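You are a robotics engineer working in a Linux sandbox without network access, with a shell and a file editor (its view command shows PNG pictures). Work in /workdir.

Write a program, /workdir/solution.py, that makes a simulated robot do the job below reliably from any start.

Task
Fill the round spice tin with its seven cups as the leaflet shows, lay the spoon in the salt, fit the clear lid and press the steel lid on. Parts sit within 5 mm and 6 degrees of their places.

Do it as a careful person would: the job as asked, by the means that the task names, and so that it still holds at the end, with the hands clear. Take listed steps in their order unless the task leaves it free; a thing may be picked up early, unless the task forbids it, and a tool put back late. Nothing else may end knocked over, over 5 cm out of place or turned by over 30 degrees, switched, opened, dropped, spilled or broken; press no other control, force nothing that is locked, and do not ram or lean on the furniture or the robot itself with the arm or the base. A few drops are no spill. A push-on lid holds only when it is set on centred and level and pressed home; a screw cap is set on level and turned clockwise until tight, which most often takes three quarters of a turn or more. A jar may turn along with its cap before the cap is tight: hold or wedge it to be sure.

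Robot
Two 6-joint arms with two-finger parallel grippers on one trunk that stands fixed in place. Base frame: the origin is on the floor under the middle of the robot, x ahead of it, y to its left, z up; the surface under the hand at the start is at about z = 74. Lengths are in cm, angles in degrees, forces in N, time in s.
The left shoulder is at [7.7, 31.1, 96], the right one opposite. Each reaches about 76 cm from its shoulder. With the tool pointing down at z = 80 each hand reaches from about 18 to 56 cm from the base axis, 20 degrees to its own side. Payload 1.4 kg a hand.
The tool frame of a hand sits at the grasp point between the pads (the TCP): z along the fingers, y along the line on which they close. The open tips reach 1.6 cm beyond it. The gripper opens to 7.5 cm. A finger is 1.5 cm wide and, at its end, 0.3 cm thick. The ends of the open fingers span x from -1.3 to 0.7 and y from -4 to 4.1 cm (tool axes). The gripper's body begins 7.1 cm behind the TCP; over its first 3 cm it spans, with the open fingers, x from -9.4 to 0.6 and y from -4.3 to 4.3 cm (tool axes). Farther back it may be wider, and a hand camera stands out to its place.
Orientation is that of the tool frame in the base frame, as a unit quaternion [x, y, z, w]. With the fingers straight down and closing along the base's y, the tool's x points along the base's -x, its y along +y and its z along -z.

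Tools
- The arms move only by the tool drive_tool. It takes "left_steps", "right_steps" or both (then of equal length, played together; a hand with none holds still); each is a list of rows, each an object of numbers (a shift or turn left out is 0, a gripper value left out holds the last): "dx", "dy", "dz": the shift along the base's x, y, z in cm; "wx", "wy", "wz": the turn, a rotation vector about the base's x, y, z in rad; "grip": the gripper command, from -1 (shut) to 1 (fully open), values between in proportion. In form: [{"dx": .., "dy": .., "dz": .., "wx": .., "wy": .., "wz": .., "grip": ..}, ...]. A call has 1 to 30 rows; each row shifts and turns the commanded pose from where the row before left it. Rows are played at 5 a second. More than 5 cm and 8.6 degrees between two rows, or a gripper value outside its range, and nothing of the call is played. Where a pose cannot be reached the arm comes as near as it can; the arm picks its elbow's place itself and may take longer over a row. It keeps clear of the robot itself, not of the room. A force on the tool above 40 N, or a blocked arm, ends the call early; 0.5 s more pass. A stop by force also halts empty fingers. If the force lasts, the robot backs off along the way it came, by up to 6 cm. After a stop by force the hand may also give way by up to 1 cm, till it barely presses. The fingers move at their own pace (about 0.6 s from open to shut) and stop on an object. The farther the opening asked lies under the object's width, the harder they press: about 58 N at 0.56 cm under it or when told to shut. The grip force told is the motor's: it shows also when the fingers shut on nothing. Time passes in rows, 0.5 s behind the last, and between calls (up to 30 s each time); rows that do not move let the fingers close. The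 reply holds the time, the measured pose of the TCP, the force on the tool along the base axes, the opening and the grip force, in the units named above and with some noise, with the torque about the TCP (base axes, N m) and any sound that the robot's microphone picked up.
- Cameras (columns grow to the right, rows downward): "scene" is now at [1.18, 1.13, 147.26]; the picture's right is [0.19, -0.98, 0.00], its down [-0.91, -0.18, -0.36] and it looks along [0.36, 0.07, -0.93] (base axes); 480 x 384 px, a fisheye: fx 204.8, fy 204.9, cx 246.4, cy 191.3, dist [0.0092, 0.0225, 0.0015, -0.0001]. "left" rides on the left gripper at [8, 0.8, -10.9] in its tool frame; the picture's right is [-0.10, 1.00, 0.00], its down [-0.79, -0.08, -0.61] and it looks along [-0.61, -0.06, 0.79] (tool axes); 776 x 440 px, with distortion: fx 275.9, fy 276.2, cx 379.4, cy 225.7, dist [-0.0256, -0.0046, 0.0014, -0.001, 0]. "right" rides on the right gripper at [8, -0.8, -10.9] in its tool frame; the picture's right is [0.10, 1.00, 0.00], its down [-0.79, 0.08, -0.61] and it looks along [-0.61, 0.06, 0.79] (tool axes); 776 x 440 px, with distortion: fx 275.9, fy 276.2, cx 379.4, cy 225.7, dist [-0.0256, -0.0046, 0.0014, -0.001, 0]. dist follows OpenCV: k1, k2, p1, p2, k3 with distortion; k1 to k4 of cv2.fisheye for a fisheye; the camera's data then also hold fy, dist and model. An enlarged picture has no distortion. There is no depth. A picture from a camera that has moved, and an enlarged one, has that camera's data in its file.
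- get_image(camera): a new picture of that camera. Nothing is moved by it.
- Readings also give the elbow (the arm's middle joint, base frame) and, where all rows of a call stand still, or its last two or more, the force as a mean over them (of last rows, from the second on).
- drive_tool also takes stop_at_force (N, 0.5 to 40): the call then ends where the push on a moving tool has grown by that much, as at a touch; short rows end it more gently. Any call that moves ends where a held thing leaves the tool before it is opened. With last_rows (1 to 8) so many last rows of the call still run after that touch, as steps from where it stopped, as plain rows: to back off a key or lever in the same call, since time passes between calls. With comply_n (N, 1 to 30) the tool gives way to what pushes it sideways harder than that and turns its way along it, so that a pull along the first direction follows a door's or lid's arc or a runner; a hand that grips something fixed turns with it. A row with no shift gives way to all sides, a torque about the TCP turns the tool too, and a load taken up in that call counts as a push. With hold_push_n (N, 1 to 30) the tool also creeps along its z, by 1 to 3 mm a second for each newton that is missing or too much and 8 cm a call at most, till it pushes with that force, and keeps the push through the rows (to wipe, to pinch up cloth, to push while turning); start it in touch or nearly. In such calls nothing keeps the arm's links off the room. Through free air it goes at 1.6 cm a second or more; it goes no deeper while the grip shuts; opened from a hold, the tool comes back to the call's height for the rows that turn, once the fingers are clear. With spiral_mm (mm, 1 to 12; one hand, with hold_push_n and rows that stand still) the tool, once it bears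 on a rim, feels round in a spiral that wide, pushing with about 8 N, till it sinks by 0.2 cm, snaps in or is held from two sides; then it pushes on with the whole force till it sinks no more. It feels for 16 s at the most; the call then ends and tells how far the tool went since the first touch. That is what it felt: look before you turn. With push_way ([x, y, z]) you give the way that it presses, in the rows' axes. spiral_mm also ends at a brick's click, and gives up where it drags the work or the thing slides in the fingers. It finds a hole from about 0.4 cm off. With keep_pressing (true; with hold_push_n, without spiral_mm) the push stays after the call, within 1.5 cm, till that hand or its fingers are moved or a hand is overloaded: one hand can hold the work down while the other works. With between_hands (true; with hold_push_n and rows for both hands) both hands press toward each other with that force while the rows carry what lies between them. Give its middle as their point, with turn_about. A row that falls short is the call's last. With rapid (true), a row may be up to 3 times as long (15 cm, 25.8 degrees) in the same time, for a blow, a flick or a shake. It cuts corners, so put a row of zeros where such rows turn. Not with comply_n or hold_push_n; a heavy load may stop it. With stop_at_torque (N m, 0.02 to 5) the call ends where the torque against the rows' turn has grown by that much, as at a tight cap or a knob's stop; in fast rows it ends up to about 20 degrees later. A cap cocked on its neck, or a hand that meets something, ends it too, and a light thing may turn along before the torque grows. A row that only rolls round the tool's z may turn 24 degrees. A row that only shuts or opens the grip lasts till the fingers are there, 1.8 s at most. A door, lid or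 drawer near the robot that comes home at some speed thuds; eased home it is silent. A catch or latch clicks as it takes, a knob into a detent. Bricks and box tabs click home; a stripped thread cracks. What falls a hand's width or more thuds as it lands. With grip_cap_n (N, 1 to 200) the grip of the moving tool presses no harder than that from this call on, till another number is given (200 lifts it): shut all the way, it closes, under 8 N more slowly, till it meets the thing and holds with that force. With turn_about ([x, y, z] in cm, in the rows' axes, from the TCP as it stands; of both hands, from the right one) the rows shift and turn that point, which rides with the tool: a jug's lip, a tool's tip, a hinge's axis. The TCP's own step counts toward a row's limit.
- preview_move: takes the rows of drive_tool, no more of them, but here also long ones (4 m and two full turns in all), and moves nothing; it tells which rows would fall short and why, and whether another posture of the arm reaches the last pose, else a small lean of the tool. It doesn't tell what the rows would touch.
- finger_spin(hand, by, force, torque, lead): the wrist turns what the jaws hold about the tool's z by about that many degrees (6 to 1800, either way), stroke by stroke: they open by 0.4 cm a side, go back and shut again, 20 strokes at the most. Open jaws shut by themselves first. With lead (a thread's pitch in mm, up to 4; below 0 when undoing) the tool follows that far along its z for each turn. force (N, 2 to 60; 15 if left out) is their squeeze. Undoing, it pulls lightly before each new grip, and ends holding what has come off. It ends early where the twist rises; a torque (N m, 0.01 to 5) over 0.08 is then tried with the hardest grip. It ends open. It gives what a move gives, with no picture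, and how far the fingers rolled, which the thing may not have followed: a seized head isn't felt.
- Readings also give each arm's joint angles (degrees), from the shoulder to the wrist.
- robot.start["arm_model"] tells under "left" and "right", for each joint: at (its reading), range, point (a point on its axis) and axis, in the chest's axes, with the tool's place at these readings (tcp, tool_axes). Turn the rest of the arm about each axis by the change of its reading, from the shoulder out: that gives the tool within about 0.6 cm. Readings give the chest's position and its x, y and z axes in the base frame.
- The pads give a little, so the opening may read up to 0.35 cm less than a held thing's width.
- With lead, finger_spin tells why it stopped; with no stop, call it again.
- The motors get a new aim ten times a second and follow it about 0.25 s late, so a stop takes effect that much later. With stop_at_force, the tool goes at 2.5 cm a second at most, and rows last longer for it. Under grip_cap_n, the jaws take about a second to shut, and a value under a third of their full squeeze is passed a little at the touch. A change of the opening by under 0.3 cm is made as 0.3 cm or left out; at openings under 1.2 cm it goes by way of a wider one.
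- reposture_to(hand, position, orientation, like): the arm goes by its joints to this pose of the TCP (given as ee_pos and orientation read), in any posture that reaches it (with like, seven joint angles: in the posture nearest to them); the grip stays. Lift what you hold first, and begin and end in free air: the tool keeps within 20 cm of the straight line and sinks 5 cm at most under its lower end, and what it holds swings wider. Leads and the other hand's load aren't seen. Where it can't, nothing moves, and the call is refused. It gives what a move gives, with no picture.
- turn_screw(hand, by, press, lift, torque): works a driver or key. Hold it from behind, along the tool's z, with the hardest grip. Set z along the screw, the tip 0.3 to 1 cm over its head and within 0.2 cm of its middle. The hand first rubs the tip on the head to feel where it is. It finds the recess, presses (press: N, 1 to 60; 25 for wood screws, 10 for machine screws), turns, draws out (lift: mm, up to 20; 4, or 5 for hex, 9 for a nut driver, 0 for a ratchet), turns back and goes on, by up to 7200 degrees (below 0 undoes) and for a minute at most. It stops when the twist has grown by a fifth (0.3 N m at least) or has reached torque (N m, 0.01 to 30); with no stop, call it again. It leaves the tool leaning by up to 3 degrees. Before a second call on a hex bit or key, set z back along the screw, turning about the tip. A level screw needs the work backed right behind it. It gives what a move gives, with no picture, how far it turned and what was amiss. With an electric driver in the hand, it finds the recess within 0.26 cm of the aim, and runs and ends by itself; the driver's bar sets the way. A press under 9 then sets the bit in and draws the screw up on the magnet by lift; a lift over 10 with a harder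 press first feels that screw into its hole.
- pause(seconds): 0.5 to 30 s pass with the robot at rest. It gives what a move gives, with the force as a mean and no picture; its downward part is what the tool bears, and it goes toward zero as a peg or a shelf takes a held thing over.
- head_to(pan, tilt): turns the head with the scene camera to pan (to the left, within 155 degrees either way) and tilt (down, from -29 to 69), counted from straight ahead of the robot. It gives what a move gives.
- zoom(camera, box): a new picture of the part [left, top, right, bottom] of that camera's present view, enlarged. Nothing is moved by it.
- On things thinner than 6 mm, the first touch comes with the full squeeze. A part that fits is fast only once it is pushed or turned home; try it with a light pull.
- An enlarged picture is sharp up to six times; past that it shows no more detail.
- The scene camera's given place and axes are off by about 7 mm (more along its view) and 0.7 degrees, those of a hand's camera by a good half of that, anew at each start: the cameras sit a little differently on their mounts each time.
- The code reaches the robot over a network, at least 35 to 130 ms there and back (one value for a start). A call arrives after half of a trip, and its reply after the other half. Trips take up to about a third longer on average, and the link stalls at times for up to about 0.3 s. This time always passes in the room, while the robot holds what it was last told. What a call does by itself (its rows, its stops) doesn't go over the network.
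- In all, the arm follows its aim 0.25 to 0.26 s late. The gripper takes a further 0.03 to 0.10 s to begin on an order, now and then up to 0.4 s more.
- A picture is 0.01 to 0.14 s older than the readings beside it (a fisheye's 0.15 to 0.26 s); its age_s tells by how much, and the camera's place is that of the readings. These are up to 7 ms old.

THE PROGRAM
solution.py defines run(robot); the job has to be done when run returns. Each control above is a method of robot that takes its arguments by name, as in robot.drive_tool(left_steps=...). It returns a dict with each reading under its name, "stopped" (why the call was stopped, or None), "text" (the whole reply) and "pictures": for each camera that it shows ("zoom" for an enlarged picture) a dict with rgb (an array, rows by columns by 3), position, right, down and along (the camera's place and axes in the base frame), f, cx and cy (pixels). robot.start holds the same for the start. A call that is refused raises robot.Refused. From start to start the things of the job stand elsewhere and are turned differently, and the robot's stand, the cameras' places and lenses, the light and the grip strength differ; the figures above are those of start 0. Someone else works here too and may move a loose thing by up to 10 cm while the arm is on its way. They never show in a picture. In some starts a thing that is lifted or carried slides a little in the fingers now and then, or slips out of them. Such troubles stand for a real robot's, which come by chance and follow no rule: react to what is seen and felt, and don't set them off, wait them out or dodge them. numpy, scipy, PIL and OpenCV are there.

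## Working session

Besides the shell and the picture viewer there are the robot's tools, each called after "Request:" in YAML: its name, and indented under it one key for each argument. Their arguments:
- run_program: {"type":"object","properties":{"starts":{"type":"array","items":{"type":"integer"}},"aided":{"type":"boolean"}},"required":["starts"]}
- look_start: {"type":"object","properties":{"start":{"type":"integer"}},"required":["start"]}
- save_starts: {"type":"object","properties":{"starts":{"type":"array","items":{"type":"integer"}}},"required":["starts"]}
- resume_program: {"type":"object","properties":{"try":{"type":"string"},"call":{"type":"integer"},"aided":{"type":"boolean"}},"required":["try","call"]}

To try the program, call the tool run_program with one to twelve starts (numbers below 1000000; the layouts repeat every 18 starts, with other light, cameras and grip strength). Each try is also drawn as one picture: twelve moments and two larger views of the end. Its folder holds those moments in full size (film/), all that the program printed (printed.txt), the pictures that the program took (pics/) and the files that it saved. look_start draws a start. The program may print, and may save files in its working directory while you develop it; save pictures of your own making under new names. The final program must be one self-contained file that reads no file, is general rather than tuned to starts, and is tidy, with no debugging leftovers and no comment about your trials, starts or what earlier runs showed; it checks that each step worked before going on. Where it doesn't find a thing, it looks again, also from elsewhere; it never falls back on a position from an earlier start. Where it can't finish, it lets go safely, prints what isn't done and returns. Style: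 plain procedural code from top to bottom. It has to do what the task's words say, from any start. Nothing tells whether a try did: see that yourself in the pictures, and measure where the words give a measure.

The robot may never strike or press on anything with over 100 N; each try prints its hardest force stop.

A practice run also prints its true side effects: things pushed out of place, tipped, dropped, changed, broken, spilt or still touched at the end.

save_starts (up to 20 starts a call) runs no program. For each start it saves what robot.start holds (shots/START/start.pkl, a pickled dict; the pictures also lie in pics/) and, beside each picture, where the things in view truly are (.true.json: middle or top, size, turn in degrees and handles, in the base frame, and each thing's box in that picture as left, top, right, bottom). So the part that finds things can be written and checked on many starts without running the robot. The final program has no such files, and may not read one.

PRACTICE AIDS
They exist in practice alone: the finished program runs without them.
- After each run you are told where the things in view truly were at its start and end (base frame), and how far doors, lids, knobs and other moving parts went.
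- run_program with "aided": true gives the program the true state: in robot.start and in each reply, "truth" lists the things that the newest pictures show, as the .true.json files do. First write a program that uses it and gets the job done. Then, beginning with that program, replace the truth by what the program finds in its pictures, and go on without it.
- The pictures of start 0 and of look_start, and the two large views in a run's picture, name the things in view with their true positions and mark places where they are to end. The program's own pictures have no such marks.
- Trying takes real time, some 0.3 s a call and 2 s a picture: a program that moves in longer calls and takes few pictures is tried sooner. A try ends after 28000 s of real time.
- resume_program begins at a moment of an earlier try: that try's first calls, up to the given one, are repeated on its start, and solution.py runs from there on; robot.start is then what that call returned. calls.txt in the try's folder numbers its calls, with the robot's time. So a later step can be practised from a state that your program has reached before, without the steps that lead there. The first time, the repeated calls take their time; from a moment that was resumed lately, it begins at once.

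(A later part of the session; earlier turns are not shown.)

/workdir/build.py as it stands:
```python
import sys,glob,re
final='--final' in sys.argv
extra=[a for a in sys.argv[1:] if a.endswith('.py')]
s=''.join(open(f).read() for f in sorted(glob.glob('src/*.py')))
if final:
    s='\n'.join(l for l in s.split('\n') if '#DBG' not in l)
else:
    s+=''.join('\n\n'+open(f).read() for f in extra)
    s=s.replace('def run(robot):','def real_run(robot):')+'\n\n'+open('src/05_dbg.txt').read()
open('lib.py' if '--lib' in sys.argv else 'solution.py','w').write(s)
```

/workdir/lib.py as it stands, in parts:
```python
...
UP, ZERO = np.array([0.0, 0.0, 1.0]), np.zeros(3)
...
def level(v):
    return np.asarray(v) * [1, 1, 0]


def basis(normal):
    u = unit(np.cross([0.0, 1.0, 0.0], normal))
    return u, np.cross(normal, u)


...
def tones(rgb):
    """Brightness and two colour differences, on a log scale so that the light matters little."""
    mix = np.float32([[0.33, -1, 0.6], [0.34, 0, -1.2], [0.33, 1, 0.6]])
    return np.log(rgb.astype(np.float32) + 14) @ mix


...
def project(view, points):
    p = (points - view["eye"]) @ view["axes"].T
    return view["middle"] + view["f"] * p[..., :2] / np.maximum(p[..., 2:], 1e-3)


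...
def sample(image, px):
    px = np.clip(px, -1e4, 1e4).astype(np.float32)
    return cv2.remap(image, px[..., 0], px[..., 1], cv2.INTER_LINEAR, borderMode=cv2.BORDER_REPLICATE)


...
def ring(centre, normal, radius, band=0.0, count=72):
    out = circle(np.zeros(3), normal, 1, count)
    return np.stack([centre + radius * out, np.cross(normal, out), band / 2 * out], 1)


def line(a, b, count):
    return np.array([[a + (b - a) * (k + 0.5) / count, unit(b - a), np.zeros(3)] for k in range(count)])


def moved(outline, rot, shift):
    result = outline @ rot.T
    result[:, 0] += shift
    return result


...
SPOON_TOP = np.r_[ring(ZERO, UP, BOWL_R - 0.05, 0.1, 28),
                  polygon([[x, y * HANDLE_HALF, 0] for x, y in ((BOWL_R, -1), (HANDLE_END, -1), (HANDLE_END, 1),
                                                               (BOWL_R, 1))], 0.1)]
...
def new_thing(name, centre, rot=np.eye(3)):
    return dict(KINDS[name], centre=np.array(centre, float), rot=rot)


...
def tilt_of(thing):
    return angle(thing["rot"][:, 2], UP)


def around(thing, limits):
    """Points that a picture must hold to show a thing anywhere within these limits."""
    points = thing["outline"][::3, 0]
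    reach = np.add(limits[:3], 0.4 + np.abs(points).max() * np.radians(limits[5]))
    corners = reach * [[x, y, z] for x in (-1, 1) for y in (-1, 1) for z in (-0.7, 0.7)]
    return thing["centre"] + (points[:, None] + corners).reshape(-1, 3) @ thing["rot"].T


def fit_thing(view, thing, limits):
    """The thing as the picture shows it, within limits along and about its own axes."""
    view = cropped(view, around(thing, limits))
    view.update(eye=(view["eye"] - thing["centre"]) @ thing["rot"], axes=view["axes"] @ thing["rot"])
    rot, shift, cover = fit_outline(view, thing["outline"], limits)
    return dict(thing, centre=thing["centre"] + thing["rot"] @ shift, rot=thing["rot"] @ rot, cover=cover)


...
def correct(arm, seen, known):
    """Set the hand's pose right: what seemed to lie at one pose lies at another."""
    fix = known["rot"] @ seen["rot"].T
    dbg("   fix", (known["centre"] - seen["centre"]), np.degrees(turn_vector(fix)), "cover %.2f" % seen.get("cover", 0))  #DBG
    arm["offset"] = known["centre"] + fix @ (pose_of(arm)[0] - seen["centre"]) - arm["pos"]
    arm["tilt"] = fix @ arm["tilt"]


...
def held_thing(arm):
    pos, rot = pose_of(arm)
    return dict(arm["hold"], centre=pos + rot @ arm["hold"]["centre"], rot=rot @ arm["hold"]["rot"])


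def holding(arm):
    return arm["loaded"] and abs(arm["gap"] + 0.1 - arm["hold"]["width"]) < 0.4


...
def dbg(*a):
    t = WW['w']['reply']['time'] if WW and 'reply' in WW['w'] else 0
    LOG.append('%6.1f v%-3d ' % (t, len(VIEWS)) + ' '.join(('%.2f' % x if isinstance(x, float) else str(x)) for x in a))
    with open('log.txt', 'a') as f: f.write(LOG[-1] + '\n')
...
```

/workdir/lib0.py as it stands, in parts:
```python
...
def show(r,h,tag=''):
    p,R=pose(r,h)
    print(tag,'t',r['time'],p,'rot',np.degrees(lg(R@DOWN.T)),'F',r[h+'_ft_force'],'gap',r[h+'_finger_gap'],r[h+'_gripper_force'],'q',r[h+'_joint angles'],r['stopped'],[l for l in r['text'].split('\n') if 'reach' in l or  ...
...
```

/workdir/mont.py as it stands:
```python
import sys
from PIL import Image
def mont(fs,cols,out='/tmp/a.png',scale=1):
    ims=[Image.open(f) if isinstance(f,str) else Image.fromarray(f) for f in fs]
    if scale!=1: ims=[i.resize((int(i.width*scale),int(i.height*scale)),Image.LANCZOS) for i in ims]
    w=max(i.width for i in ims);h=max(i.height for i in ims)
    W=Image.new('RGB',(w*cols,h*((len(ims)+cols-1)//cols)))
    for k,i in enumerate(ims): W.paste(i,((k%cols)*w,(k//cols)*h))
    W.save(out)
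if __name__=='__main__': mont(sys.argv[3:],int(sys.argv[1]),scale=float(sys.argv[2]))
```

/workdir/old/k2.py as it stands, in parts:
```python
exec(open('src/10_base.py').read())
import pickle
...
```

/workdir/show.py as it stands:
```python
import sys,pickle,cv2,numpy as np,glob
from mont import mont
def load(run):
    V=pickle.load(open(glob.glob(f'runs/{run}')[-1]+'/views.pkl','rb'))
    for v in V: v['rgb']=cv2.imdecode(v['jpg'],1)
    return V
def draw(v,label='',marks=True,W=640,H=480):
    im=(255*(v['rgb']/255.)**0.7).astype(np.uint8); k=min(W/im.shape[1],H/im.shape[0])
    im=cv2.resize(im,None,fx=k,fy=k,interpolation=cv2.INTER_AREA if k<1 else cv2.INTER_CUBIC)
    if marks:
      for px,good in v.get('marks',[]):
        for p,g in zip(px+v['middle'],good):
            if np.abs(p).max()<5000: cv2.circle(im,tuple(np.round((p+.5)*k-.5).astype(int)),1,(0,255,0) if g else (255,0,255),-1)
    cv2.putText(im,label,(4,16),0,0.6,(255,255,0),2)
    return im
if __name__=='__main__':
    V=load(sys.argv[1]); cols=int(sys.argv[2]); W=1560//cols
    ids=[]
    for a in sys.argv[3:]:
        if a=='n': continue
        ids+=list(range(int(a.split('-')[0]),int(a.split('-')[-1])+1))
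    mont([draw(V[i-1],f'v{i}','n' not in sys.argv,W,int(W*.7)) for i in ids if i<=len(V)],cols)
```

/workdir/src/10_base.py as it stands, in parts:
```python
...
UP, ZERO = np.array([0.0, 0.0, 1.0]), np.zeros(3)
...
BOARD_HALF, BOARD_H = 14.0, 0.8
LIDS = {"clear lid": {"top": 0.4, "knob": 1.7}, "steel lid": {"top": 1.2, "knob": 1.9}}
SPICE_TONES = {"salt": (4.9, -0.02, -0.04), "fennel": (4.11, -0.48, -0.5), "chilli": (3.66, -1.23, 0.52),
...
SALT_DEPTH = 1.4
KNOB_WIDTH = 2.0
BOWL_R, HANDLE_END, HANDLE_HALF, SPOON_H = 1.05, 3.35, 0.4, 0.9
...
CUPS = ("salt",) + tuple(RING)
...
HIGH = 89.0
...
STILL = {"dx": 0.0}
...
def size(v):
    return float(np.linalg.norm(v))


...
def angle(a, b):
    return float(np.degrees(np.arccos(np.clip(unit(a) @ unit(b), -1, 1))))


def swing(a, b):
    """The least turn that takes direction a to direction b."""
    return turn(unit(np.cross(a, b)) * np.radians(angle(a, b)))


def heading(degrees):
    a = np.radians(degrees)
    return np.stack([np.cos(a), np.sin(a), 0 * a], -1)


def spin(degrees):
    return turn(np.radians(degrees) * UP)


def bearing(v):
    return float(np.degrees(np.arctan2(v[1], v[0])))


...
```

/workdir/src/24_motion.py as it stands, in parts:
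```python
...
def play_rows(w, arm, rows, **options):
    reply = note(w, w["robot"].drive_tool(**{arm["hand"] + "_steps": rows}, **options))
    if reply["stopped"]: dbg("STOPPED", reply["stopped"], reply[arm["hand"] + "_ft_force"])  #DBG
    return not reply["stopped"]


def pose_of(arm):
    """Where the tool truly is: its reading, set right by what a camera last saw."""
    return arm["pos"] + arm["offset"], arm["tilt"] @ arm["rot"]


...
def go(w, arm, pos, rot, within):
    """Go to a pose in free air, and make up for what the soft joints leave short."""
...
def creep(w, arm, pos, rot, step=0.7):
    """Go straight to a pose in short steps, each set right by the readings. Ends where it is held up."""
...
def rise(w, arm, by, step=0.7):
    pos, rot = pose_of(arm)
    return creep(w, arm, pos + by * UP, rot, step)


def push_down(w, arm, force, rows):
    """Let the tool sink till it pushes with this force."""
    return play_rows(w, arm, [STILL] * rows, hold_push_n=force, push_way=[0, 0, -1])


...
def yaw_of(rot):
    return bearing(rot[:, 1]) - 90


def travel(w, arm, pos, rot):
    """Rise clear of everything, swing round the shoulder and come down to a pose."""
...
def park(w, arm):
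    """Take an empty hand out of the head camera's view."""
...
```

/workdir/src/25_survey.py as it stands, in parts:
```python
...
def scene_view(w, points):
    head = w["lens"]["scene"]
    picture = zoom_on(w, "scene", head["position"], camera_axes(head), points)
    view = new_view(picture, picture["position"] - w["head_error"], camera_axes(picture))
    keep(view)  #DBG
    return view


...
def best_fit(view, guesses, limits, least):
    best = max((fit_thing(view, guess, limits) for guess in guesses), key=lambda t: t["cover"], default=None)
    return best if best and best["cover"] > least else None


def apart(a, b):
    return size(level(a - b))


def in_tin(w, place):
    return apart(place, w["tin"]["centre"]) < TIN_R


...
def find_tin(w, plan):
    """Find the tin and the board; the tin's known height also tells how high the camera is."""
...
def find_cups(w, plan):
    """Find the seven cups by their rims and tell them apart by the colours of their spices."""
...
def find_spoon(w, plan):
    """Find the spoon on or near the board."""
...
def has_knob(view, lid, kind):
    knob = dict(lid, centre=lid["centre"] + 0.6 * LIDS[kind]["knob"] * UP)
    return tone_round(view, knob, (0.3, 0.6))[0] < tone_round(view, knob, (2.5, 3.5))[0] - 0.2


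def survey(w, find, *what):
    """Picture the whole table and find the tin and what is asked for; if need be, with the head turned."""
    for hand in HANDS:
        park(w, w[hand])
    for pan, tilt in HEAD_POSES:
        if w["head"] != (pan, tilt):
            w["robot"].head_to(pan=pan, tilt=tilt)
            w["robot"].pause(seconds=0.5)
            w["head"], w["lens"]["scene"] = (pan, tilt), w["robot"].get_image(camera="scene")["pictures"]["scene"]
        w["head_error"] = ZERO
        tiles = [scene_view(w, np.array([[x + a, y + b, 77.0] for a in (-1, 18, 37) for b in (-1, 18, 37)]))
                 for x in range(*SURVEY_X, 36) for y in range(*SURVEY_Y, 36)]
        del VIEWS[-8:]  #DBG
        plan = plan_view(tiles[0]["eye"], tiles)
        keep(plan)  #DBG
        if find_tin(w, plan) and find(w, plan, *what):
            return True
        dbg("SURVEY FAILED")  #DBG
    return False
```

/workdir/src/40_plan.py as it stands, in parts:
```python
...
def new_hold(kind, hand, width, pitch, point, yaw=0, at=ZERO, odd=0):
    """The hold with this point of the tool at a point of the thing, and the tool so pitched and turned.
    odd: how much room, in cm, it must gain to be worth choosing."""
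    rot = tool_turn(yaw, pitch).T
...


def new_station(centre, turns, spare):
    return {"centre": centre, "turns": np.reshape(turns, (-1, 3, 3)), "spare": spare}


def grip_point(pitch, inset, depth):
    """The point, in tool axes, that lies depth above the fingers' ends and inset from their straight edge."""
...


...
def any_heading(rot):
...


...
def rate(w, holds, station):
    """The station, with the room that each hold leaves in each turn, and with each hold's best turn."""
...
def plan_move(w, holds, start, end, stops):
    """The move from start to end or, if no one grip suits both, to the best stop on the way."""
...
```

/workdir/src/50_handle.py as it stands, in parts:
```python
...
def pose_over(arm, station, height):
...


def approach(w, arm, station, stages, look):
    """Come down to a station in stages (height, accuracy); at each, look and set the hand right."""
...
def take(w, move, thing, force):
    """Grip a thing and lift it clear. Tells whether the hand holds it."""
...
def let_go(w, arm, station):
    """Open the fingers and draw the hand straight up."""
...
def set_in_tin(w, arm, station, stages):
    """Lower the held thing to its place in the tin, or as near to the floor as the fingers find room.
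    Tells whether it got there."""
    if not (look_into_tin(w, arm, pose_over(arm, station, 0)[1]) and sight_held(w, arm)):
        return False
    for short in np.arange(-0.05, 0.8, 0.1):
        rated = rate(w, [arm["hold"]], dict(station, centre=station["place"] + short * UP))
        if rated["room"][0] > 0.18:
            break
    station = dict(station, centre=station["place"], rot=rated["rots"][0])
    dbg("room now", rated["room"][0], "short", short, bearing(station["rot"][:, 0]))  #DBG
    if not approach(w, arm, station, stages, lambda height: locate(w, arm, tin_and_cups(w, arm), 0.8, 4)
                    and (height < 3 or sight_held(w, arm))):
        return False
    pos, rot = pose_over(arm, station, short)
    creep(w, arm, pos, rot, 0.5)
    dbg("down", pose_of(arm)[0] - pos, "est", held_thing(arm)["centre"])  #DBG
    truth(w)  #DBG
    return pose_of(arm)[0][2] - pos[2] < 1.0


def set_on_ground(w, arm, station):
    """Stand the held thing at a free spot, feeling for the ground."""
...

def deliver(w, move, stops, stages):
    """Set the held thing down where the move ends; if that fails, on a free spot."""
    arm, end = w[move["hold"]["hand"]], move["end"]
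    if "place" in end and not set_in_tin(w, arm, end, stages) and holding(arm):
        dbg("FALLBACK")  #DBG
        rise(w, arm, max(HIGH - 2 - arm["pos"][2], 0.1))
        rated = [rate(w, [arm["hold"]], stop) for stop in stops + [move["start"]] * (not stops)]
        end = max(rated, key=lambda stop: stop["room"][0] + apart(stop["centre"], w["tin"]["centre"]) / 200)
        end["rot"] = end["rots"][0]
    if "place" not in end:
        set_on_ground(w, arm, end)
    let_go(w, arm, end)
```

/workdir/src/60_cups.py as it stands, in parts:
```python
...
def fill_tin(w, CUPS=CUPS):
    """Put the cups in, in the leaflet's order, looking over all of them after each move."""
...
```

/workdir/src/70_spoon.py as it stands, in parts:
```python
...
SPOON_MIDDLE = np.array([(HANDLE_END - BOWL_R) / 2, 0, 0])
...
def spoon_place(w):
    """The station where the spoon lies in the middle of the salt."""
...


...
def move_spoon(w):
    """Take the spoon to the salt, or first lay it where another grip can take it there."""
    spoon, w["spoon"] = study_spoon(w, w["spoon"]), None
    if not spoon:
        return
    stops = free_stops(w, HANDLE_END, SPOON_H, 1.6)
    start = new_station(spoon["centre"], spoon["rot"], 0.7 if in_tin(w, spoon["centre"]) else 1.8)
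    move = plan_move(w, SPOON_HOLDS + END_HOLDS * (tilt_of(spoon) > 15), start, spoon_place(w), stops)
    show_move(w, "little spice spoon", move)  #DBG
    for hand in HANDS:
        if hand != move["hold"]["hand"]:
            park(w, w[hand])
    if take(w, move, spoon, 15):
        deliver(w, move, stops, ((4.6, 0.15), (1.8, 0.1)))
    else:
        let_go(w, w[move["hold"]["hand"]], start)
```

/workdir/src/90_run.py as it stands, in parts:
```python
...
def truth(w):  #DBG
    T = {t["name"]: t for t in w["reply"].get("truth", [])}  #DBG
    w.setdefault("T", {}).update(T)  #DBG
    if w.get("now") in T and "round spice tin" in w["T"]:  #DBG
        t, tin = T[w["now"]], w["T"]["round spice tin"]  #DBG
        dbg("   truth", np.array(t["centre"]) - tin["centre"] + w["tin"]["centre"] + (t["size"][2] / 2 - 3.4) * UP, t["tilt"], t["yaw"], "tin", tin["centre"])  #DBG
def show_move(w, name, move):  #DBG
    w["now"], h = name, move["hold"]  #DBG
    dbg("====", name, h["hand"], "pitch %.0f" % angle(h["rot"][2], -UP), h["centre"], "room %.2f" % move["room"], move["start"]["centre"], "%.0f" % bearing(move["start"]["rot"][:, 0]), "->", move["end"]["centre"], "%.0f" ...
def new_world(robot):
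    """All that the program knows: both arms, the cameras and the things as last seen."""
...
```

```bash
cd /workdir && python3 - <<'E'
def sub(f,a,b):
    s=open(f).read()
    assert s.count(a)>=1,(f,a)
    open(f,'w').write(s.replace(a,b))
def between(f,a,b,new):
    s=open(f).read(); i=s.index(a); j=s.index(b,i) if b else len(s)
    open(f,'w').write(s[:i]+new+s[j:])
sub('src/24_motion.py','''def push_down(w, arm, force, rows):
    """Let the tool sink till it pushes with this force."""
    return play_rows(w, arm, [STILL] * rows, hold_push_n=force, push_way=[0, 0, -1])''','''def push_down(w, arm, force, rows, **options):
    """Let the tool sink till it pushes with this force."""
    return play_rows(w, arm, [STILL] * rows, hold_push_n=force, push_way=[0, 0, -1], **options)''')
sub('src/10_base.py','''LIDS = {"clear lid": {"top": 0.4, "knob": 1.7}, "steel lid": {"top": 1.2, "knob": 1.9}}''',
'''LIDS = {"clear lid": {"top": 0.4, "knob": 1.7, "home": -2.1}, "steel lid": {"top": 1.2, "knob": 1.9, "home": 0.1}}''')
sub('src/25_survey.py','''def survey(w, find, *what):''','''def survey(w, find=None, *what):''')
sub('src/25_survey.py','''find_tin(w, plan) and find(w, plan, *what)''','''find_tin(w, plan) and (not find or find(w, plan, *what))''')
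f='src/50_handle.py'
between(f,'def deliver(',None,'''def find_tin_again(w, arm):
    """Carry the load aside and look for the tin, which may have been moved. Tells how far it went."""
    before, side = w["tin"]["centre"], np.sign(arm["shoulder"][1])
    inside = [cup for cup in w["cups"].values() if in_tin(w, cup["centre"])]
    aside, rot = before + [-8, 30 * side, 10], pose_of(arm)[1]
    rise(w, arm, max(HIGH - 2 - arm["pos"][2], 0.1))
    travel(w, arm, aside, spin(bearing(aside - arm["shoulder"]) - yaw_of(rot)) @ rot)
    survey(w)
    for cup in inside:
        cup["centre"] = cup["centre"] + w["tin"]["centre"] - before
    dbg("TIN AGAIN", w["tin"]["centre"] - before)  #DBG
    return w["tin"]["centre"] - before


def deliver(w, move, stops, put, *how):
    """Set the held thing down where the move ends; if that fails twice, on a free spot. Then let go."""
    arm, end = w[move["hold"]["hand"]], move["end"]
    for _ in range(2 * ("place" in end)):
        if put(w, arm, end, *how) or not holding(arm):
            return let_go(w, arm, end)
        shift = find_tin_again(w, arm)
        end = dict(end, centre=end["centre"] + shift, place=end["place"] + shift)
    if "place" in end:
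        dbg("FALLBACK")  #DBG
        end = max((rate(w, [arm["hold"]], stop) for stop in stops or [move["start"]]),
                  key=lambda stop: stop["room"][0] + apart(stop["centre"], w["tin"]["centre"]) / 50)
        end["rot"] = end["rots"][0]
    set_on_ground(w, arm, end)
    let_go(w, arm, end)
''')
sub(f,'''    if not approach(w, arm, station, stages, lambda''','''    if rated["room"][0] < -0.3 or not approach(w, arm, station, stages, lambda''')
sub('src/60_cups.py','deliver(w, move, stops, (','deliver(w, move, stops, set_in_tin, (')
sub('src/70_spoon.py','deliver(w, move, stops, (','deliver(w, move, stops, set_in_tin, (')
E
cat >> src/70_spoon.py <<'E'


def find_spoon_in_salt(w, plan):
    """Find the spoon in the salt or, failing that, outside the tin."""
    if not find_cups(w, plan):
        return False
    salt = w["cups"]["salt"]["centre"] + (SPOON_H - SALT_DEPTH) * UP
    guesses = [dict(new_thing("spoon", salt - spin(yaw) @ SPOON_MIDDLE, spin(yaw)), outline=SPOON_TOP)
               for yaw in range(0, 360, 30)]
    w["spoon"] = best_fit(plan, guesses, (0.5, 0.6, 0.1, 5, 5, 18), 0.0)
    dbg("in salt?", w["spoon"]["cover"], w["spoon"]["centre"] - spoon_place(w)["place"], bearing(w["spoon"]["rot"][:, 0]))  #DBG
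    return w["spoon"]["cover"] > 0.7 or find_spoon(w, plan)


def lay_spoon(w):
    """Lay the spoon in the salt, looking after each move."""
    for _ in range(7):
        if not survey(w, find_spoon_in_salt):
            return False
        if in_tin(w, w["spoon"]["centre"]):
            return True
        move_spoon(w)
    return False
E
cat > src/80_lids.py <<'E'


# ---------------------------------------------------------------- the lids

def lid_place(w, kind):
    """The station where a lid is home."""
    place = w["tin"]["centre"] + LIDS[kind]["home"] * UP
    return dict(new_station(place, any_heading(np.eye(3)), 3), place=place)


def locate_lid(w, arm, height):
    """Tie the hand's pose to the head camera's picture of the held lid; from high up, also see that
    the tin is still there. Tells whether all was seen."""
    lid, limits = held_thing(arm), (2.5, 2.5, 2.5, 9, 9, 0) if height > 5 else (0.7, 0.7, 0.7, 3, 3, 0)
    view = scene_view(w, np.r_[around(lid, limits), around(w["tin"], (1, 1, 1, 0, 0, 0))])
    seen = fit_thing(view, lid, limits)
    tin = fit_thing(view, w["tin"], (1, 1, 0, 0, 0, 0))
    dbg("lid seen", seen["cover"], "tin", tin["cover"], tin["centre"] - w["tin"]["centre"])  #DBG
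    if not holding(arm) or seen["cover"] < lid["least"] or (height > 5 and tin["cover"] < 0.2):
        return False
    correct(arm, dict(lid, rot=swing(UP, lid["rot"][:, 2])), dict(seen, rot=swing(UP, seen["rot"][:, 2])))
    return True


def lower_lid(w, arm, station, kind):
    """Bring the held lid centred and level over the tin and set it home. Tells whether it got there."""
    rated = rate(w, [arm["hold"]], station)
    station = dict(station, rot=rated["rots"][0])
    on_rim = LIDS[kind]["top"] - LIDS[kind]["home"]
    if rated["room"][0] < -0.3 or not travel(w, arm, *pose_over(arm, station, on_rim + 5.5)):
        return False
    if not approach(w, arm, station, ((on_rim + 5.5, 0.5), (on_rim + 0.8, 0.08)), lambda height: locate_lid(w, arm, height)):
        return False
    if kind == "steel lid":
        push_down(w, arm, 28, 30, spiral_mm=4)
        dbg(w["reply"]["text"].replace("\n", "|"))  #DBG
    else:
        creep(w, arm, *pose_over(arm, station, -0.1), 0.5)
    dbg("lid down", held_thing(arm)["centre"] - station["place"], tilt_of(held_thing(arm)))  #DBG
    truth(w)  #DBG
    return held_thing(arm)["centre"][2] - station["place"][2] < (9 if kind == "steel lid" else 1.0)


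def lid_on_tin(w, kind):
    """The lid as the head camera shows it on the tin, or None."""
    for hand in HANDS:
        park(w, w[hand])
    lid, limits = new_thing(kind, lid_place(w, kind)["place"]), (2, 2, 2.5, 12, 12, 0)
    view = scene_view(w, around(lid, limits))
    lid = fit_thing(view, lid, limits)
    dbg("ON TIN", lid["cover"], lid["centre"] - lid_place(w, kind)["place"], tilt_of(lid), has_knob(view, lid, kind))  #DBG
    return lid if lid["cover"] > lid["least"] and has_knob(view, lid, kind) else None


def fit_lid(w, kind):
    """Take a lid by its knob and put it on, till it is seen to sit home."""
    holds = [new_hold(kind, hand, KNOB_WIDTH, pitch, grip_point(pitch, 0.7, 1.1), at=LIDS[kind]["knob"] * UP, odd=pitch / 200)
             for hand in HANDS for pitch in range(0, 45, 5)]
    lid = None
    for _ in range(1):
        if not lid and not survey(w, find_lid, kind):
            return False
        lid = lid or w[kind]
        move = plan_move(w, holds, new_station(lid["centre"], any_heading(lid["rot"]), 3), lid_place(w, kind), [])
        show_move(w, {"clear lid": "clear inner lid", "steel lid": "spice tin lid"}[kind], move)  #DBG
        if take(w, move, lid, 45):
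            deliver(w, move, [], lower_lid, kind)
        else:
            let_go(w, w[move["hold"]["hand"]], move["start"])
        lid = lid_on_tin(w, kind)
        if lid and size(lid["centre"] - lid_place(w, kind)["place"]) < 0.5 and tilt_of(lid) < 2:
            return True
    return False
E
python3 - <<'E'
f='/workdir/src/90_run.py'; s=open(f).read()
s=s.replace('''+ (t["size"][2] / 2 - 3.4) * UP, t["tilt"]''','''+ ({"little spice spoon": 0.45, "clear inner lid": -0.65, "spice tin lid": -0.35}.get(w["now"], 2) - 3.4) * UP - (1.15 * heading(t["yaw"]) if "spoon" in w["now"] else 0), t["tilt"]''')
s=s.replace('''"pitch %.0f" % angle(h["rot"][2], -UP)''','''"pitch %.0f yaw %.0f w %.1f" % (np.degrees(np.arcsin(-h["rot"][0, 2])), yaw_of(h["rot"].T), h["width"])''')
open(f,'w').write(s)
E
cat > x6.py <<'E'
def run(robot):
    w = new_world(robot)
    survey(w, lambda w, plan: find_cups(w, plan) and find_spoon(w, plan))
    print(fill_tin(w, CUPS[:1]), lay_spoon(w), fit_lid(w, "steel lid"))
E
python3 build.py x6.py; python3 -c "import solution"
```

```text
(no output)
```

Request:
run_program:
  starts: [0,2,6,13]
  aided: true

```text
start 0: the program ran to its end; ended at 350 s after 274 calls; force stops 0; side effects: none; picture: runs/017_start0/film.png
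truly, at the start (base frame, cm): round spice tin middle [43.5, -12.0, 77.4], turned -90.0 degrees; salt cup middle [27.2, 22.9, 76.8], turned -97.0 degrees; turmeric cup middle [37.8, 16.3, 76.8], turned 177.0 degrees; chilli cup middle [59.4, 26.2, 76.0], turned -12.0 degrees; fennel cup middle [49.0, 7.5, 76.8], turned -90.0 degrees; mustard cup middle [27.6, 31.8, 76.5], turned 11.0 degrees; coriander cup middle [49.8, 27.8, 76.8], turned -106.0 degrees; cumin cup middle [51.0, 17.7, 76.8], turned 158.0 degrees; little spice spoon middle [27.7, 3.9, 75.2], turned 149.0 degrees; clear inner lid middle [34.7, -56.6, 75.5], turned 24.0 degrees; spice tin lid middle [46.3, -33.1, 76.1], turned 89.0 degrees; square beech board middle [40.0, 16.5, 74.4], turned -90.0 degrees; grey drying mat middle [41.4, -41.5, 74.2], turned -91.0 degrees; spice tin leaflet middle [72.5, -15.3, 87.3], turned -88.0 degrees
truly, at the end (base frame, cm): round spice tin middle [43.5, -12.0, 77.4], turned -90.0 degrees; salt cup middle [43.5, -12.2, 76.3], turned 158.0 degrees; turmeric cup middle [37.8, 16.3, 76.8], turned 177.0 degrees; chilli cup middle [59.4, 26.2, 76.0], turned -12.0 degrees; fennel cup middle [49.0, 7.5, 76.8], turned -90.0 degrees; mustard cup middle [27.6, 31.8, 76.5], turned 11.0 degrees; coriander cup middle [49.8, 27.8, 76.8], turned -106.0 degrees; cumin cup middle [51.0, 17.7, 76.8], turned 158.0 degrees; little spice spoon middle [43.4, -12.0, 76.9], turned -84.0 degrees; clear inner lid middle [34.7, -56.6, 75.5], turned 24.0 degrees; spice tin lid middle [46.7, -13.0, 82.0], turned -1.0 degrees; grey drying mat middle [41.4, -41.5, 74.2], turned -91.0 degrees
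True True False

start 2: the program ran to its end; ended at 337 s after 261 calls; force stops 0; side effects: none; picture: runs/017_start2/film.png
truly, at the start (base frame, cm): round spice tin middle [53.5, -2.0, 77.4], turned -90.0 degrees; salt cup middle [50.0, 17.5, 76.8], turned -90.0 degrees; turmeric cup middle [41.0, 26.5, 76.8], turned -90.0 degrees; chilli cup middle [59.0, 35.5, 76.8], turned -90.0 degrees; fennel cup middle [59.0, 17.5, 76.8], turned -90.0 degrees; mustard cup middle [52.9, 43.3, 76.0], turned -12.0 degrees; coriander cup middle [41.3, 40.3, 76.8], turned -9.0 degrees; cumin cup middle [63.4, 27.3, 76.8], turned -18.0 degrees; little spice spoon middle [39.7, 12.4, 75.0], turned 157.0 degrees; clear inner lid middle [39.8, -49.3, 75.5], turned 8.0 degrees; spice tin lid middle [54.7, -24.9, 76.1], turned 91.0 degrees; grey drying mat middle [50.1, -33.4, 74.2], turned -89.0 degrees; square beech board middle [50.0, 26.5, 74.4], turned -90.0 degrees
truly, at the end (base frame, cm): round spice tin middle [53.7, -2.0, 77.4], turned -90.0 degrees; salt cup middle [53.9, -1.9, 76.3], turned -103.0 degrees; turmeric cup middle [41.0, 26.5, 76.8], turned -90.0 degrees; chilli cup middle [59.0, 35.5, 76.8], turned -90.0 degrees; fennel cup middle [59.0, 17.5, 76.8], turned -90.0 degrees; mustard cup middle [52.9, 43.3, 76.0], turned -12.0 degrees; coriander cup middle [41.3, 40.3, 76.8], turned -9.0 degrees; cumin cup middle [63.4, 27.3, 76.8], turned -18.0 degrees; little spice spoon middle [54.6, -1.9, 76.9], turned -96.0 degrees; clear inner lid middle [39.8, -49.3, 75.5], turned 8.0 degrees; spice tin lid middle [54.8, -1.9, 82.1], turned 113.0 degrees
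True True False

start 6: the program ran to its end; ended at 647 s after 391 calls; force stops 0; side effects: none; picture: runs/017_start6/film.png
truly, at the start (base frame, cm): round spice tin middle [51.7, -24.2, 77.4], turned -88.0 degrees; salt cup middle [50.0, -2.5, 76.8], turned -90.0 degrees; turmeric cup middle [41.0, 6.5, 76.8], turned -90.0 degrees; chilli cup middle [68.3, 16.8, 76.0], turned -66.0 degrees; fennel cup middle [59.0, -2.5, 76.8], turned -90.0 degrees; mustard cup middle [58.5, 4.7, 76.8], turned -100.0 degrees; coriander cup middle [51.9, 12.9, 76.8], turned -103.0 degrees; cumin cup middle [68.9, 7.4, 76.0], turned 161.0 degrees; little spice spoon middle [44.4, -8.1, 74.7], turned -1.0 degrees; clear inner lid middle [50.5, -69.1, 75.5], turned 147.0 degrees; spice tin lid middle [56.0, -46.8, 76.1], turned 178.0 degrees
truly, at the end (base frame, cm): round spice tin middle [51.7, -24.2, 77.4], turned -88.0 degrees; salt cup middle [52.0, -24.1, 76.3], turned -115.0 degrees; turmeric cup middle [41.0, 6.5, 76.8], turned -90.0 degrees; chilli cup middle [68.3, 16.8, 76.0], turned -66.0 degrees; fennel cup middle [59.0, -2.5, 76.8], turned -90.0 degrees; mustard cup middle [58.5, 4.7, 76.8], turned -100.0 degrees; coriander cup middle [51.9, 12.9, 76.8], turned -103.0 degrees; cumin cup middle [68.9, 7.4, 76.0], turned 161.0 degrees; little spice spoon middle [35.9, -24.2, 74.4], turned 175.0 degrees; clear inner lid middle [50.5, -69.1, 75.5], turned 147.0 degrees; spice tin lid middle [56.5, -46.4, 76.1], turned 178.0 degrees; grey drying mat middle [52.6, -58.9, 74.2], turned -94.0 degrees
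True False False

start 13: the program ran to its end; ended at 487 s after 334 calls; force stops 0; side effects: none; picture: runs/017_start13/film.png
truly, at the start (base frame, cm): round spice tin middle [53.5, -12.0, 77.4], turned -90.0 degrees; salt cup middle [57.2, 10.1, 76.8], turned -67.0 degrees; turmeric cup middle [45.0, 15.7, 76.8], turned -110.0 degrees; chilli cup middle [58.7, 21.1, 76.8], turned 94.0 degrees; fennel cup middle [66.6, 14.2, 76.3], turned -4.0 degrees; mustard cup middle [38.7, 24.7, 76.8], turned 64.0 degrees; coriander cup middle [49.5, 32.6, 76.4], turned 10.0 degrees; cumin cup middle [69.8, 24.5, 76.0], turned -133.0 degrees; little spice spoon middle [41.0, 2.3, 74.8], turned 41.0 degrees; clear inner lid middle [41.5, -59.7, 75.5], turned -74.0 degrees; spice tin lid middle [54.0, -32.4, 76.1], turned -91.0 degrees; square beech board middle [50.0, 16.5, 74.4], turned -90.0 degrees
truly, at the end (base frame, cm): round spice tin middle [53.5, -12.0, 77.4], turned -90.0 degrees; salt cup middle [53.6, -12.3, 76.3], turned -106.0 degrees; turmeric cup middle [45.0, 15.8, 76.8], turned -110.0 degrees; chilli cup middle [58.7, 21.1, 76.8], turned 94.0 degrees; fennel cup middle [66.6, 14.2, 76.3], turned -5.0 degrees; mustard cup middle [38.7, 24.8, 76.8], turned 63.0 degrees; coriander cup middle [49.6, 32.7, 76.4], turned 10.0 degrees; cumin cup middle [69.8, 24.5, 76.0], turned -133.0 degrees; little spice spoon middle [54.1, -13.6, 77.6], turned -97.0 degrees; clear inner lid middle [41.5, -59.7, 75.5], turned -74.0 degrees; spice tin lid middle [53.5, -12.0, 81.5], turned -63.0 degrees
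True False False
```

```bash
cd /workdir; cat > lg.sh <<'E'
#!/bin/bash
# lg.sh RUN FROM-REGEX [N]
grep -vE "creep| go |gap " runs/$1/log.txt | awk -v p="$2" '$0~p{f=1} f' | sed -E 's/ tin \[[^]]*\]$//; s/ +/ /g' | cut -c1-${4:-170} | head -${3:-60}
E
chmod +x lg.sh; ./lg.sh 017_start0 "in salt" 100
```

```text
 113.0 v22 in salt? 0.42 [ 1.91 -0.94 0.1 ] -131.53
 113.0 v22 study left 0.60 -20.00
 142.5 v23 fingers left [-0.64 -0.34 1. ] [0.55]
 142.5 v24 fix [ 0.24 0.7 -0.36] [0. 0. 0.] cover 0.83
 142.5 v24 spoon [28.43 3.55 75.14] yaw 149.73 pitch/roll [-3.08 1.63]
 142.5 v24 ==== little spice spoon right pitch -5 yaw -180 w 0.8 [-2.19 0. 0.91] room 0.47 [29.4 2.99 75.65] 150 -> [ 44.32 -11.24 77.8 ] -90 TIN
 167.5 v25 fingers right [ 0.4 -0.03 -0.48] [0.62]
 167.5 v26 fix [ 1.36 -1.22 -0.05] [-0.71 0.95 6.28] cover 0.69
 176.7 v27 fix [-0.46 0.17 0.1 ] [-0.45 0.03 -0.54] cover 0.58
 176.7 v27 stage 3.50 0.53 est [28.97 3.28 79.21]
 176.7 v27 truth [29.45 3.08 75.65] 0 149.00
 178.8 v28 fix [ 0.08 -0.05 -0.14] [-0.06 0.11 -0.18] cover 0.60
 178.8 v28 stage 3.50 0.21 est [29.52 2.83 78.97]
 178.8 v28 truth [29.45 3.08 75.65] 0 149.00
 181.4 v29 fix [-0.06 0. -0.08] [-0.5 -0.62 -0.9 ] cover 0.56
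 181.4 v29 stage 1.60 0.19 est [29.27 3.08 77.09]
 181.4 v29 truth [29.45 3.08 75.65] 0 149.00
 182.5 v30 fix [-0.29 0.17 0.02] [-0.2 -0.47 0.65] cover 0.60
 182.5 v30 stage 1.60 0.39 est [29.07 3.16 77.16]
 182.5 v30 truth [29.45 3.08 75.65] 0 149.00
 183.7 v31 fix [ 0.23 -0.1 -0.12] [-0.24 -0.38 -0.51] cover 0.57
 183.7 v31 stage 1.60 0.33 est [29.69 2.85 77.05]
 183.7 v31 truth [29.45 3.08 75.65] 0 149.00
 184.9 v32 fix [-0.06 -0.01 0.08] [ 0.26 -0.14 0.2 ] cover 0.57
 184.9 v32 stage 1.60 0.13 est [29.31 2.91 77.21]
 184.9 v32 truth [29.45 3.08 75.65] 0 149.00
 191.1 v32 truth [29.95 3.38 75.65] 0 149.00
 197.6 v32 truth [29.95 3.38 79.95] 0 149.00
 197.6 v33 held [ 0.21 -0.11 -0.23] [-0.16 -5.47 -1.87] cover 0.49 0.70
 203.4 v34 fix [ 1. -0.17 0.38] [-4.07 -1.43 0. ] cover 0.82
 203.4 v35 held [ 0.06 0.02 -0.08] [ 6.63 -0.54 -1.47] cover 0.39 0.70
 203.4 v35 room now 0.52 short -0.05 -90.00
 210.4 v36 fix [-0.12 -0.1 -0.07] [ 0.14 -0.11 -0. ] cover 0.71
 210.4 v37 held [-0.01 -0.03 0.18] [ 7.79 -3.93 -2.15] cover 0.36 0.70
 210.4 v37 stage 4.60 0.21 est [ 44.17 -11.35 82.14]
 210.4 v37 truth [ 43.93 -11.29 81.85] 4 -83.00
 211.8 v38 fix [ 0.06 -0.16 -0.01] [-0.17 0.15 0. ] cover 0.72
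 211.8 v39 held [0.01 0.02 0.16] [ 0.14 -4.49 0.55] cover 0.42 0.70
 211.8 v39 stage 4.60 0.37 est [ 44.34 -11.34 82.09]
 211.8 v39 truth [ 44.15 -11.29 81.95] 4 -84.00
 214.4 v40 fix [-0.01 -0.05 -0.06] [ 0.11 -0.33 0. ] cover 0.72
 214.4 v41 held [-0.11 0. 0.11] [ 2.99 2.61 -0.74] cover 0.35 0.70
 214.4 v41 stage 4.60 0.13 est [ 44.21 -11.18 82.3 ]
 214.4 v41 truth [ 44.05 -11.09 82.05] 1 -84.00
 217.9 v42 fix [-0. 0.13 -0.02] [-0.11 0.21 -0. ] cover 0.71
 217.9 v42 stage 1.80 0.20 est [ 44.18 -11.15 79.27]
 217.9 v42 truth [ 43.95 -11.09 79.05] 1 -84.00
 220.1 v43 fix [ 0.04 -0.16 -0.04] [-0.13 -0.01 0. ] cover 0.68
 220.1 v43 stage 1.80 0.10 est [ 44.37 -11.32 79.5 ]
 220.1 v43 truth [ 44.15 -11.19 79.35] 1 -84.00
 224.4 v43 down [ 0.01 -0.15 -0.19] est [ 44.33 -11.38 77.56]
 224.4 v43 truth [ 44.05 -10.99 77.45] 1 -84.00
 226.2 v43 truth [ 44.05 -11.09 77.35] 0 -84.00
 233.8 v43 truth [ 44.05 -11.09 77.35] 0 -84.00
 244.3 v44 cups [0.16 0.09 0.02 0.18 0.04 0.14 0.13] [5 4 0 2 1 6 3] [0.67 0.92 0.76 0.68 0.95 0.81 0.88] [ 0.07 -0. -0. ]
 244.3 v44 in salt? 0.76 [-0.44 0.28 -0.06] -86.42
 244.3 v45 ==== spice tin lid right pitch 0 yaw 0 w 2.0 [0. 0. 2.4] room 0.60 [ 47.5 -33.59 75.38] 20 -> [ 44.32 -12.25 80.9 ] 120 TIN
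 257.5 v46 fingers right [ 0.4 -0.03 -0.49] [0.54]
 257.5 v47 fix [ 0.23 -0.9 0.08] [-3.88 0.1 -0.04] cover 0.74
 264.6 v48 fix [ 0.06 -0.13 -0.06] [ 0.06 -0.07 0. ] cover 0.68
 264.6 v48 stage 3.50 0.20 est [ 47.69 -33.61 78.75]
 264.6 v48 truth [ 47.12 -33.35 75.75] 0 89.00
 267.2 v49 fix [ 0.03 0.09 -0.07] [ 0.07 -0.1 0. ] cover 0.65
 267.2 v49 stage 1.60 0.10 est [ 47.58 -33.55 76.86]
 267.2 v49 truth [ 47.12 -33.35 75.75] 0 89.00
 272.8 v49 truth [ 47.12 -33.35 75.75] 0 89.00
 279.1 v49 truth [ 47.02 -33.35 80.15] 0 90.00
 279.1 v50 held [ 0.01 -0. -0.32] [-0.33 -0. -0. ] cover 0.64 2.08
 284.6 v51 lid seen 0.59 tin 0.42 [-0.07 0.01 0. ]
 284.6 v51 fix [-1.31 -0.31 -0.03] [-7.26 0.8 -0.01] cover 0.64
 284.6 v51 stage 6.60 1.29 est [ 43.01 -12.65 87.52]
 284.6 v51 truth [ 43.82 -12.65 87.25] 5 -1.00
 286.2 v52 lid seen 0.62 tin 0.44 [-0.08 0.02 0. ]
 286.2 v52 fix [-0.65 0.51 1.15] [ 2.23 -2.43 0. ] cover 0.64
 286.2 v52 stage 6.60 0.95 est [ 43.67 -11.82 88.72]
 286.2 v52 truth [ 45.02 -12.25 87.15] 3 -1.00
 287.5 v53 lid seen 0.66 tin 0.51 [-0.1 0. 0. ]
 287.5 v53 fix [-0.03 0.05 0.16] [ 0.09 0.24 -0. ] cover 0.64
 287.5 v53 stage 6.60 0.18 est [ 44.13 -12.32 87.49]
 287.5 v53 truth [ 45.62 -12.75 85.85] 1 -1.00
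 294.8 v54 lid seen 0.62 tin 0.57 [-0.07 0.01 0. ]
 294.8 v54 fix [ 0.1 -0.1 0.11] [-0.19 -0.27 -0. ] cover 0.64
 294.8 v54 stage 1.90 0.37 est [ 44.43 -12.33 83.68]
 294.8 v54 truth [ 45.82 -12.75 81.95] 1 0.00
 300.0 v55 lid seen 0.46 tin 0.55 [-0.06 0.02 0. ]
 300.0 v55 fix [-0.89 0.1 -0.89] [-2.04 -2.41 -0.01] cover 0.64
 300.0 v55 stage 1.90 0.87 est [ 43.6 -12.07 82.32]
 300.0 v55 truth [ 45.92 -12.75 81.75] 6 0.00
 305.1 v56 lid seen 0.45 tin 0.58 [-0.06 0.03 -0. ]
 305.1 v56 fix [-0.61 0.23 0.1 ] [-2.03 -2.95 0.02] cover 0.64
 305.1 v56 stage 1.90 0.95 est [ 43.5 -12.07 82.51]
 305.1 v56 truth [ 46.22 -12.65 81.75] 6 0.00
 310.3 v57 lid seen 0.48 tin 0.56 [-0.06 0.03 0. ]
 310.3 v57 fix [-0.61 0.14 -0.9 ] [-0.85 -1.45 -0. ] cover 0.64
 310.3 v57 stage 1.90 0.72 est [ 43.84 -12.11 81.7 ]
 310.3 v57 truth [ 47.52 -13.15 81.75] 8 -1.00
 334.2 v57 time: 334.2|left_ee_pos: [13.08, 51.74, 96.97]|left_orientation: [-0.574, 0.819, 0.004, 0.001]|left_ft_force: [-0.8, -0.1, -0.6]|left_mean force: [0.03, 0.1, 0
 334.2 v57 lid down [0.29 0.07 0.68] 5.43
 334.2 v57 truth [ 48.12 -13.15 81.65] 7 1.00
 335.9 v57 truth [ 47.82 -13.25 81.65] 8 0.00
```

```bash
cd /workdir && python3 show.py 017_start0 3 51 53 54 50 58 48
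```

```text
(no output)
```

View /tmp/a.png

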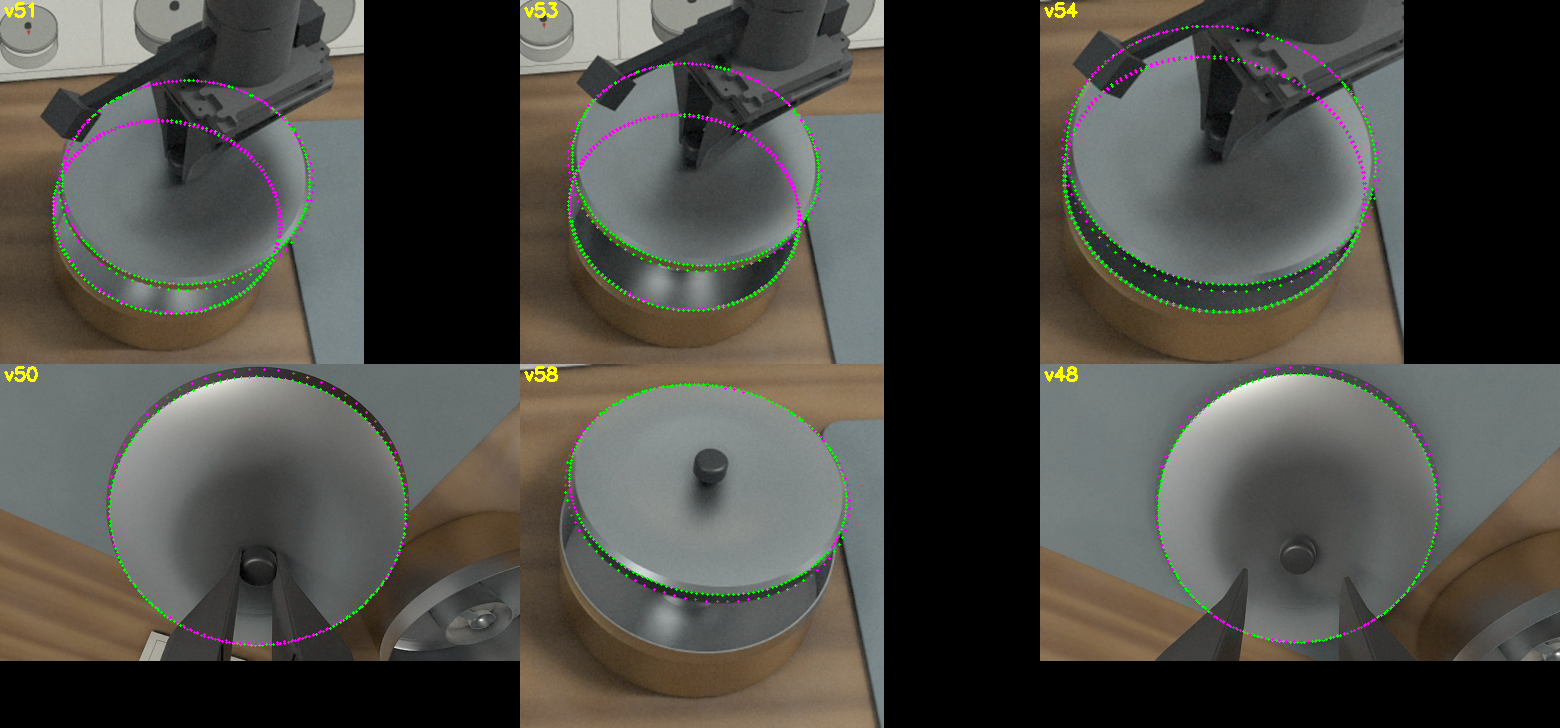

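```bash
cd /workdir && for s in 0 2 13; do grep "time: " runs/017_start$s/log.txt | tr '|' '\n' | grep -vE "left_|right_(joint|elbow|orient|torque)|chest|head" | tr '\n' '|' | cut -c1-900; echo; echo; done; ./lg.sh 017_start13 "lid seen" 50 | tail -14; grep -h "ground" runs/017*/log.txt | cut -c1-60
```

```text
 334.2 v57  time: 334.2|right_ee_pos: [47.69, -13.07, 83.99]|right_ft_force: [0.3, -1.8, 9.2]|right_mean force: [1.09, -0.7, 7.83]|right_finger_gap: 2.08|right_gripper_force: 39.5|right joints allow a turn about the tool's z of: [30.0, -200.0]|the right tool went since the first touch: [0.0, -0.09, 0.07]|


 317.8 v51  time: 317.8|right_ee_pos: [55.07, -1.98, 84.08]|right_ft_force: [-3.3, -0.3, 11.5]|right_mean force: [-3.84, 0.44, 9.16]|right_finger_gap: 2.01|right_gripper_force: 42.2|right joints allow a turn about the tool's z of: [120.0, -110.0]|the right tool went since the first touch: [1.14, 0.45, -0.2]|


 209.8 v31  ground [-0.12 -0.15 -0.  ] time: 209.8|lef| 469.3 v63  time: 469.3|right_ee_pos: [54.02, -11.95, 83.75]|right_ft_force: [-1.3, -1.7, 8.2]|right_mean force: [0.06, -0.73, 7.87]|right_finger_gap: 2.06|right_gripper_force: 39.6|right joints allow a turn about the tool's z of: [120.0, -120.0]|the right tool went since the first touch: [0.05, 0.0, -0.13]|


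 443.8 v62 fix [-0.12 0.08 -0.19] [0.85 2.18 0. ] cover 0.58
 443.8 v62 stage 1.90 0.18 est [ 53.54 -12.56 82.76]
 443.8 v62 truth [ 53.93 -12.87 83.35] 3 -66.00
 445.1 v63 lid seen 0.50 tin 0.48 [-0.02 0.04 0. ]
 445.1 v63 fix [-0.34 -0.09 0.9 ] [-2. -2.62 0. ] cover 0.58
 445.1 v63 stage 1.90 0.55 est [ 53.28 -12.81 83.63]
 445.1 v63 truth [ 53.93 -13.17 83.25] 5 -66.00
 469.3 v63 time: 469.3|left_ee_pos: [13.37, 51.75, 97.68]|left_orientation: [-0.573, 0.819, -0.001, 0.0]|left_ft_force: [0.5, 1.1, -0.9]|left_mean force: [0.04, 0.01, -0.
 469.3 v63 lid down [0.44 0.38 1.19] 7.88
 469.3 v63 truth [ 54.83 -12.77 81.85] 4 -65.00
 471.1 v63 truth [ 54.83 -12.67 81.75] 6 -65.00
 476.6 v63 truth [ 53.63 -12.67 81.15] 0 -63.00
 486.5 v64 ON TIN 0.83 [-1.78 0.47 2.25] 0.57 True
 486.5 v64 END mem 393 cpu 119.06
 209.8 v31  ground [-0.12 -0.15 -0.  ] time: 209.8|left_ee_p
 260.4 v31  ground [ 0.04  0.22 -0.  ] time: 260.4|left_ee_p
 627.5 v57  ground [ 0.21  0.29 -0.  ] time: 627.5|left_ee_p
```

```bash
cd /workdir && grep "==== spice" runs/017_start13/log.txt | cut -c1-160; cat > t19.py <<'E'
import show,numpy as np,cv2,re
from lib import *
from mont import mont
V=show.load('017_start13')
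l=[l for l in open('runs/017_start13/log.txt') if '==== spice' in l][0]
c=np.array([float(x) for x in re.search(r'-> \[(.*?)\]',l).group(1).split()]); c[2]=81.15
def unwrap(v,c,n,a0):
    r,a=np.mgrid[10.6:7.6:-0.01,-180:180:0.25]
    u,vv=basis(n); d=np.cos(np.radians(a+a0))[...,None]*u+np.sin(np.radians(a+a0))[...,None]*vv
    im=sample(v['rgb'],project(v,c+r[...,None]*d)); im=(255*(im/255.)**0.6).astype(np.uint8).copy()
    for rr in np.arange(8,10.6,0.25):
        y=int((10.6-rr)*100)
        for x in range(0,1440,120): cv2.line(im,(x,y),(x+10,y),(0,255,0),1)
        cv2.putText(im,'%.2f'%rr,(12,y+4),0,0.4,(255,255,0),1)
    return im
v=V[63]; print(v['eye']-c, size(level(v['eye']-c))/(v['eye']-c)[2])
out=[unwrap(v,c,UP,bearing(v['eye']-c))]
V0=show.load('017_start0'); 
for k in (47,49):
    v=V0[k]; v['tones']=cv2.GaussianBlur(tones(v['rgb']),(0,0),0.7); v['edges']=None
    g=dict(new_thing('steel lid',[47.5,-33.59,75.38+(4.6 if k==49 else 0)]),outline=ring(ZERO,UP,8.78,0,180))
    f=fit_thing(v,g,(.5,.5,.6,5,5,0)); print(f['cover'],v['eye']-f['centre'])
    out.append(unwrap(v,f['centre'],f['rot'][:,2],bearing(v['eye']-f['centre'])))
mont(out,1)
E
python3 build.py --lib; python3 t19.py
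```

```text
 338.8 v53  ==== spice tin lid right pitch 20 yaw 0 w 2.0 [0.27 0.   2.35] room 0.60 [ 54.38 -33.31  75.65] -5 -> [ 53.63 -12.67  80.9 ] 20 TIN
[-50.66  12.26  68.41] 0.7619442883175089
0.9036672115325928 [-7.64 -3.59 17.2 ]
0.8345628380775452 [-7.69 -4.49 13.33]
```

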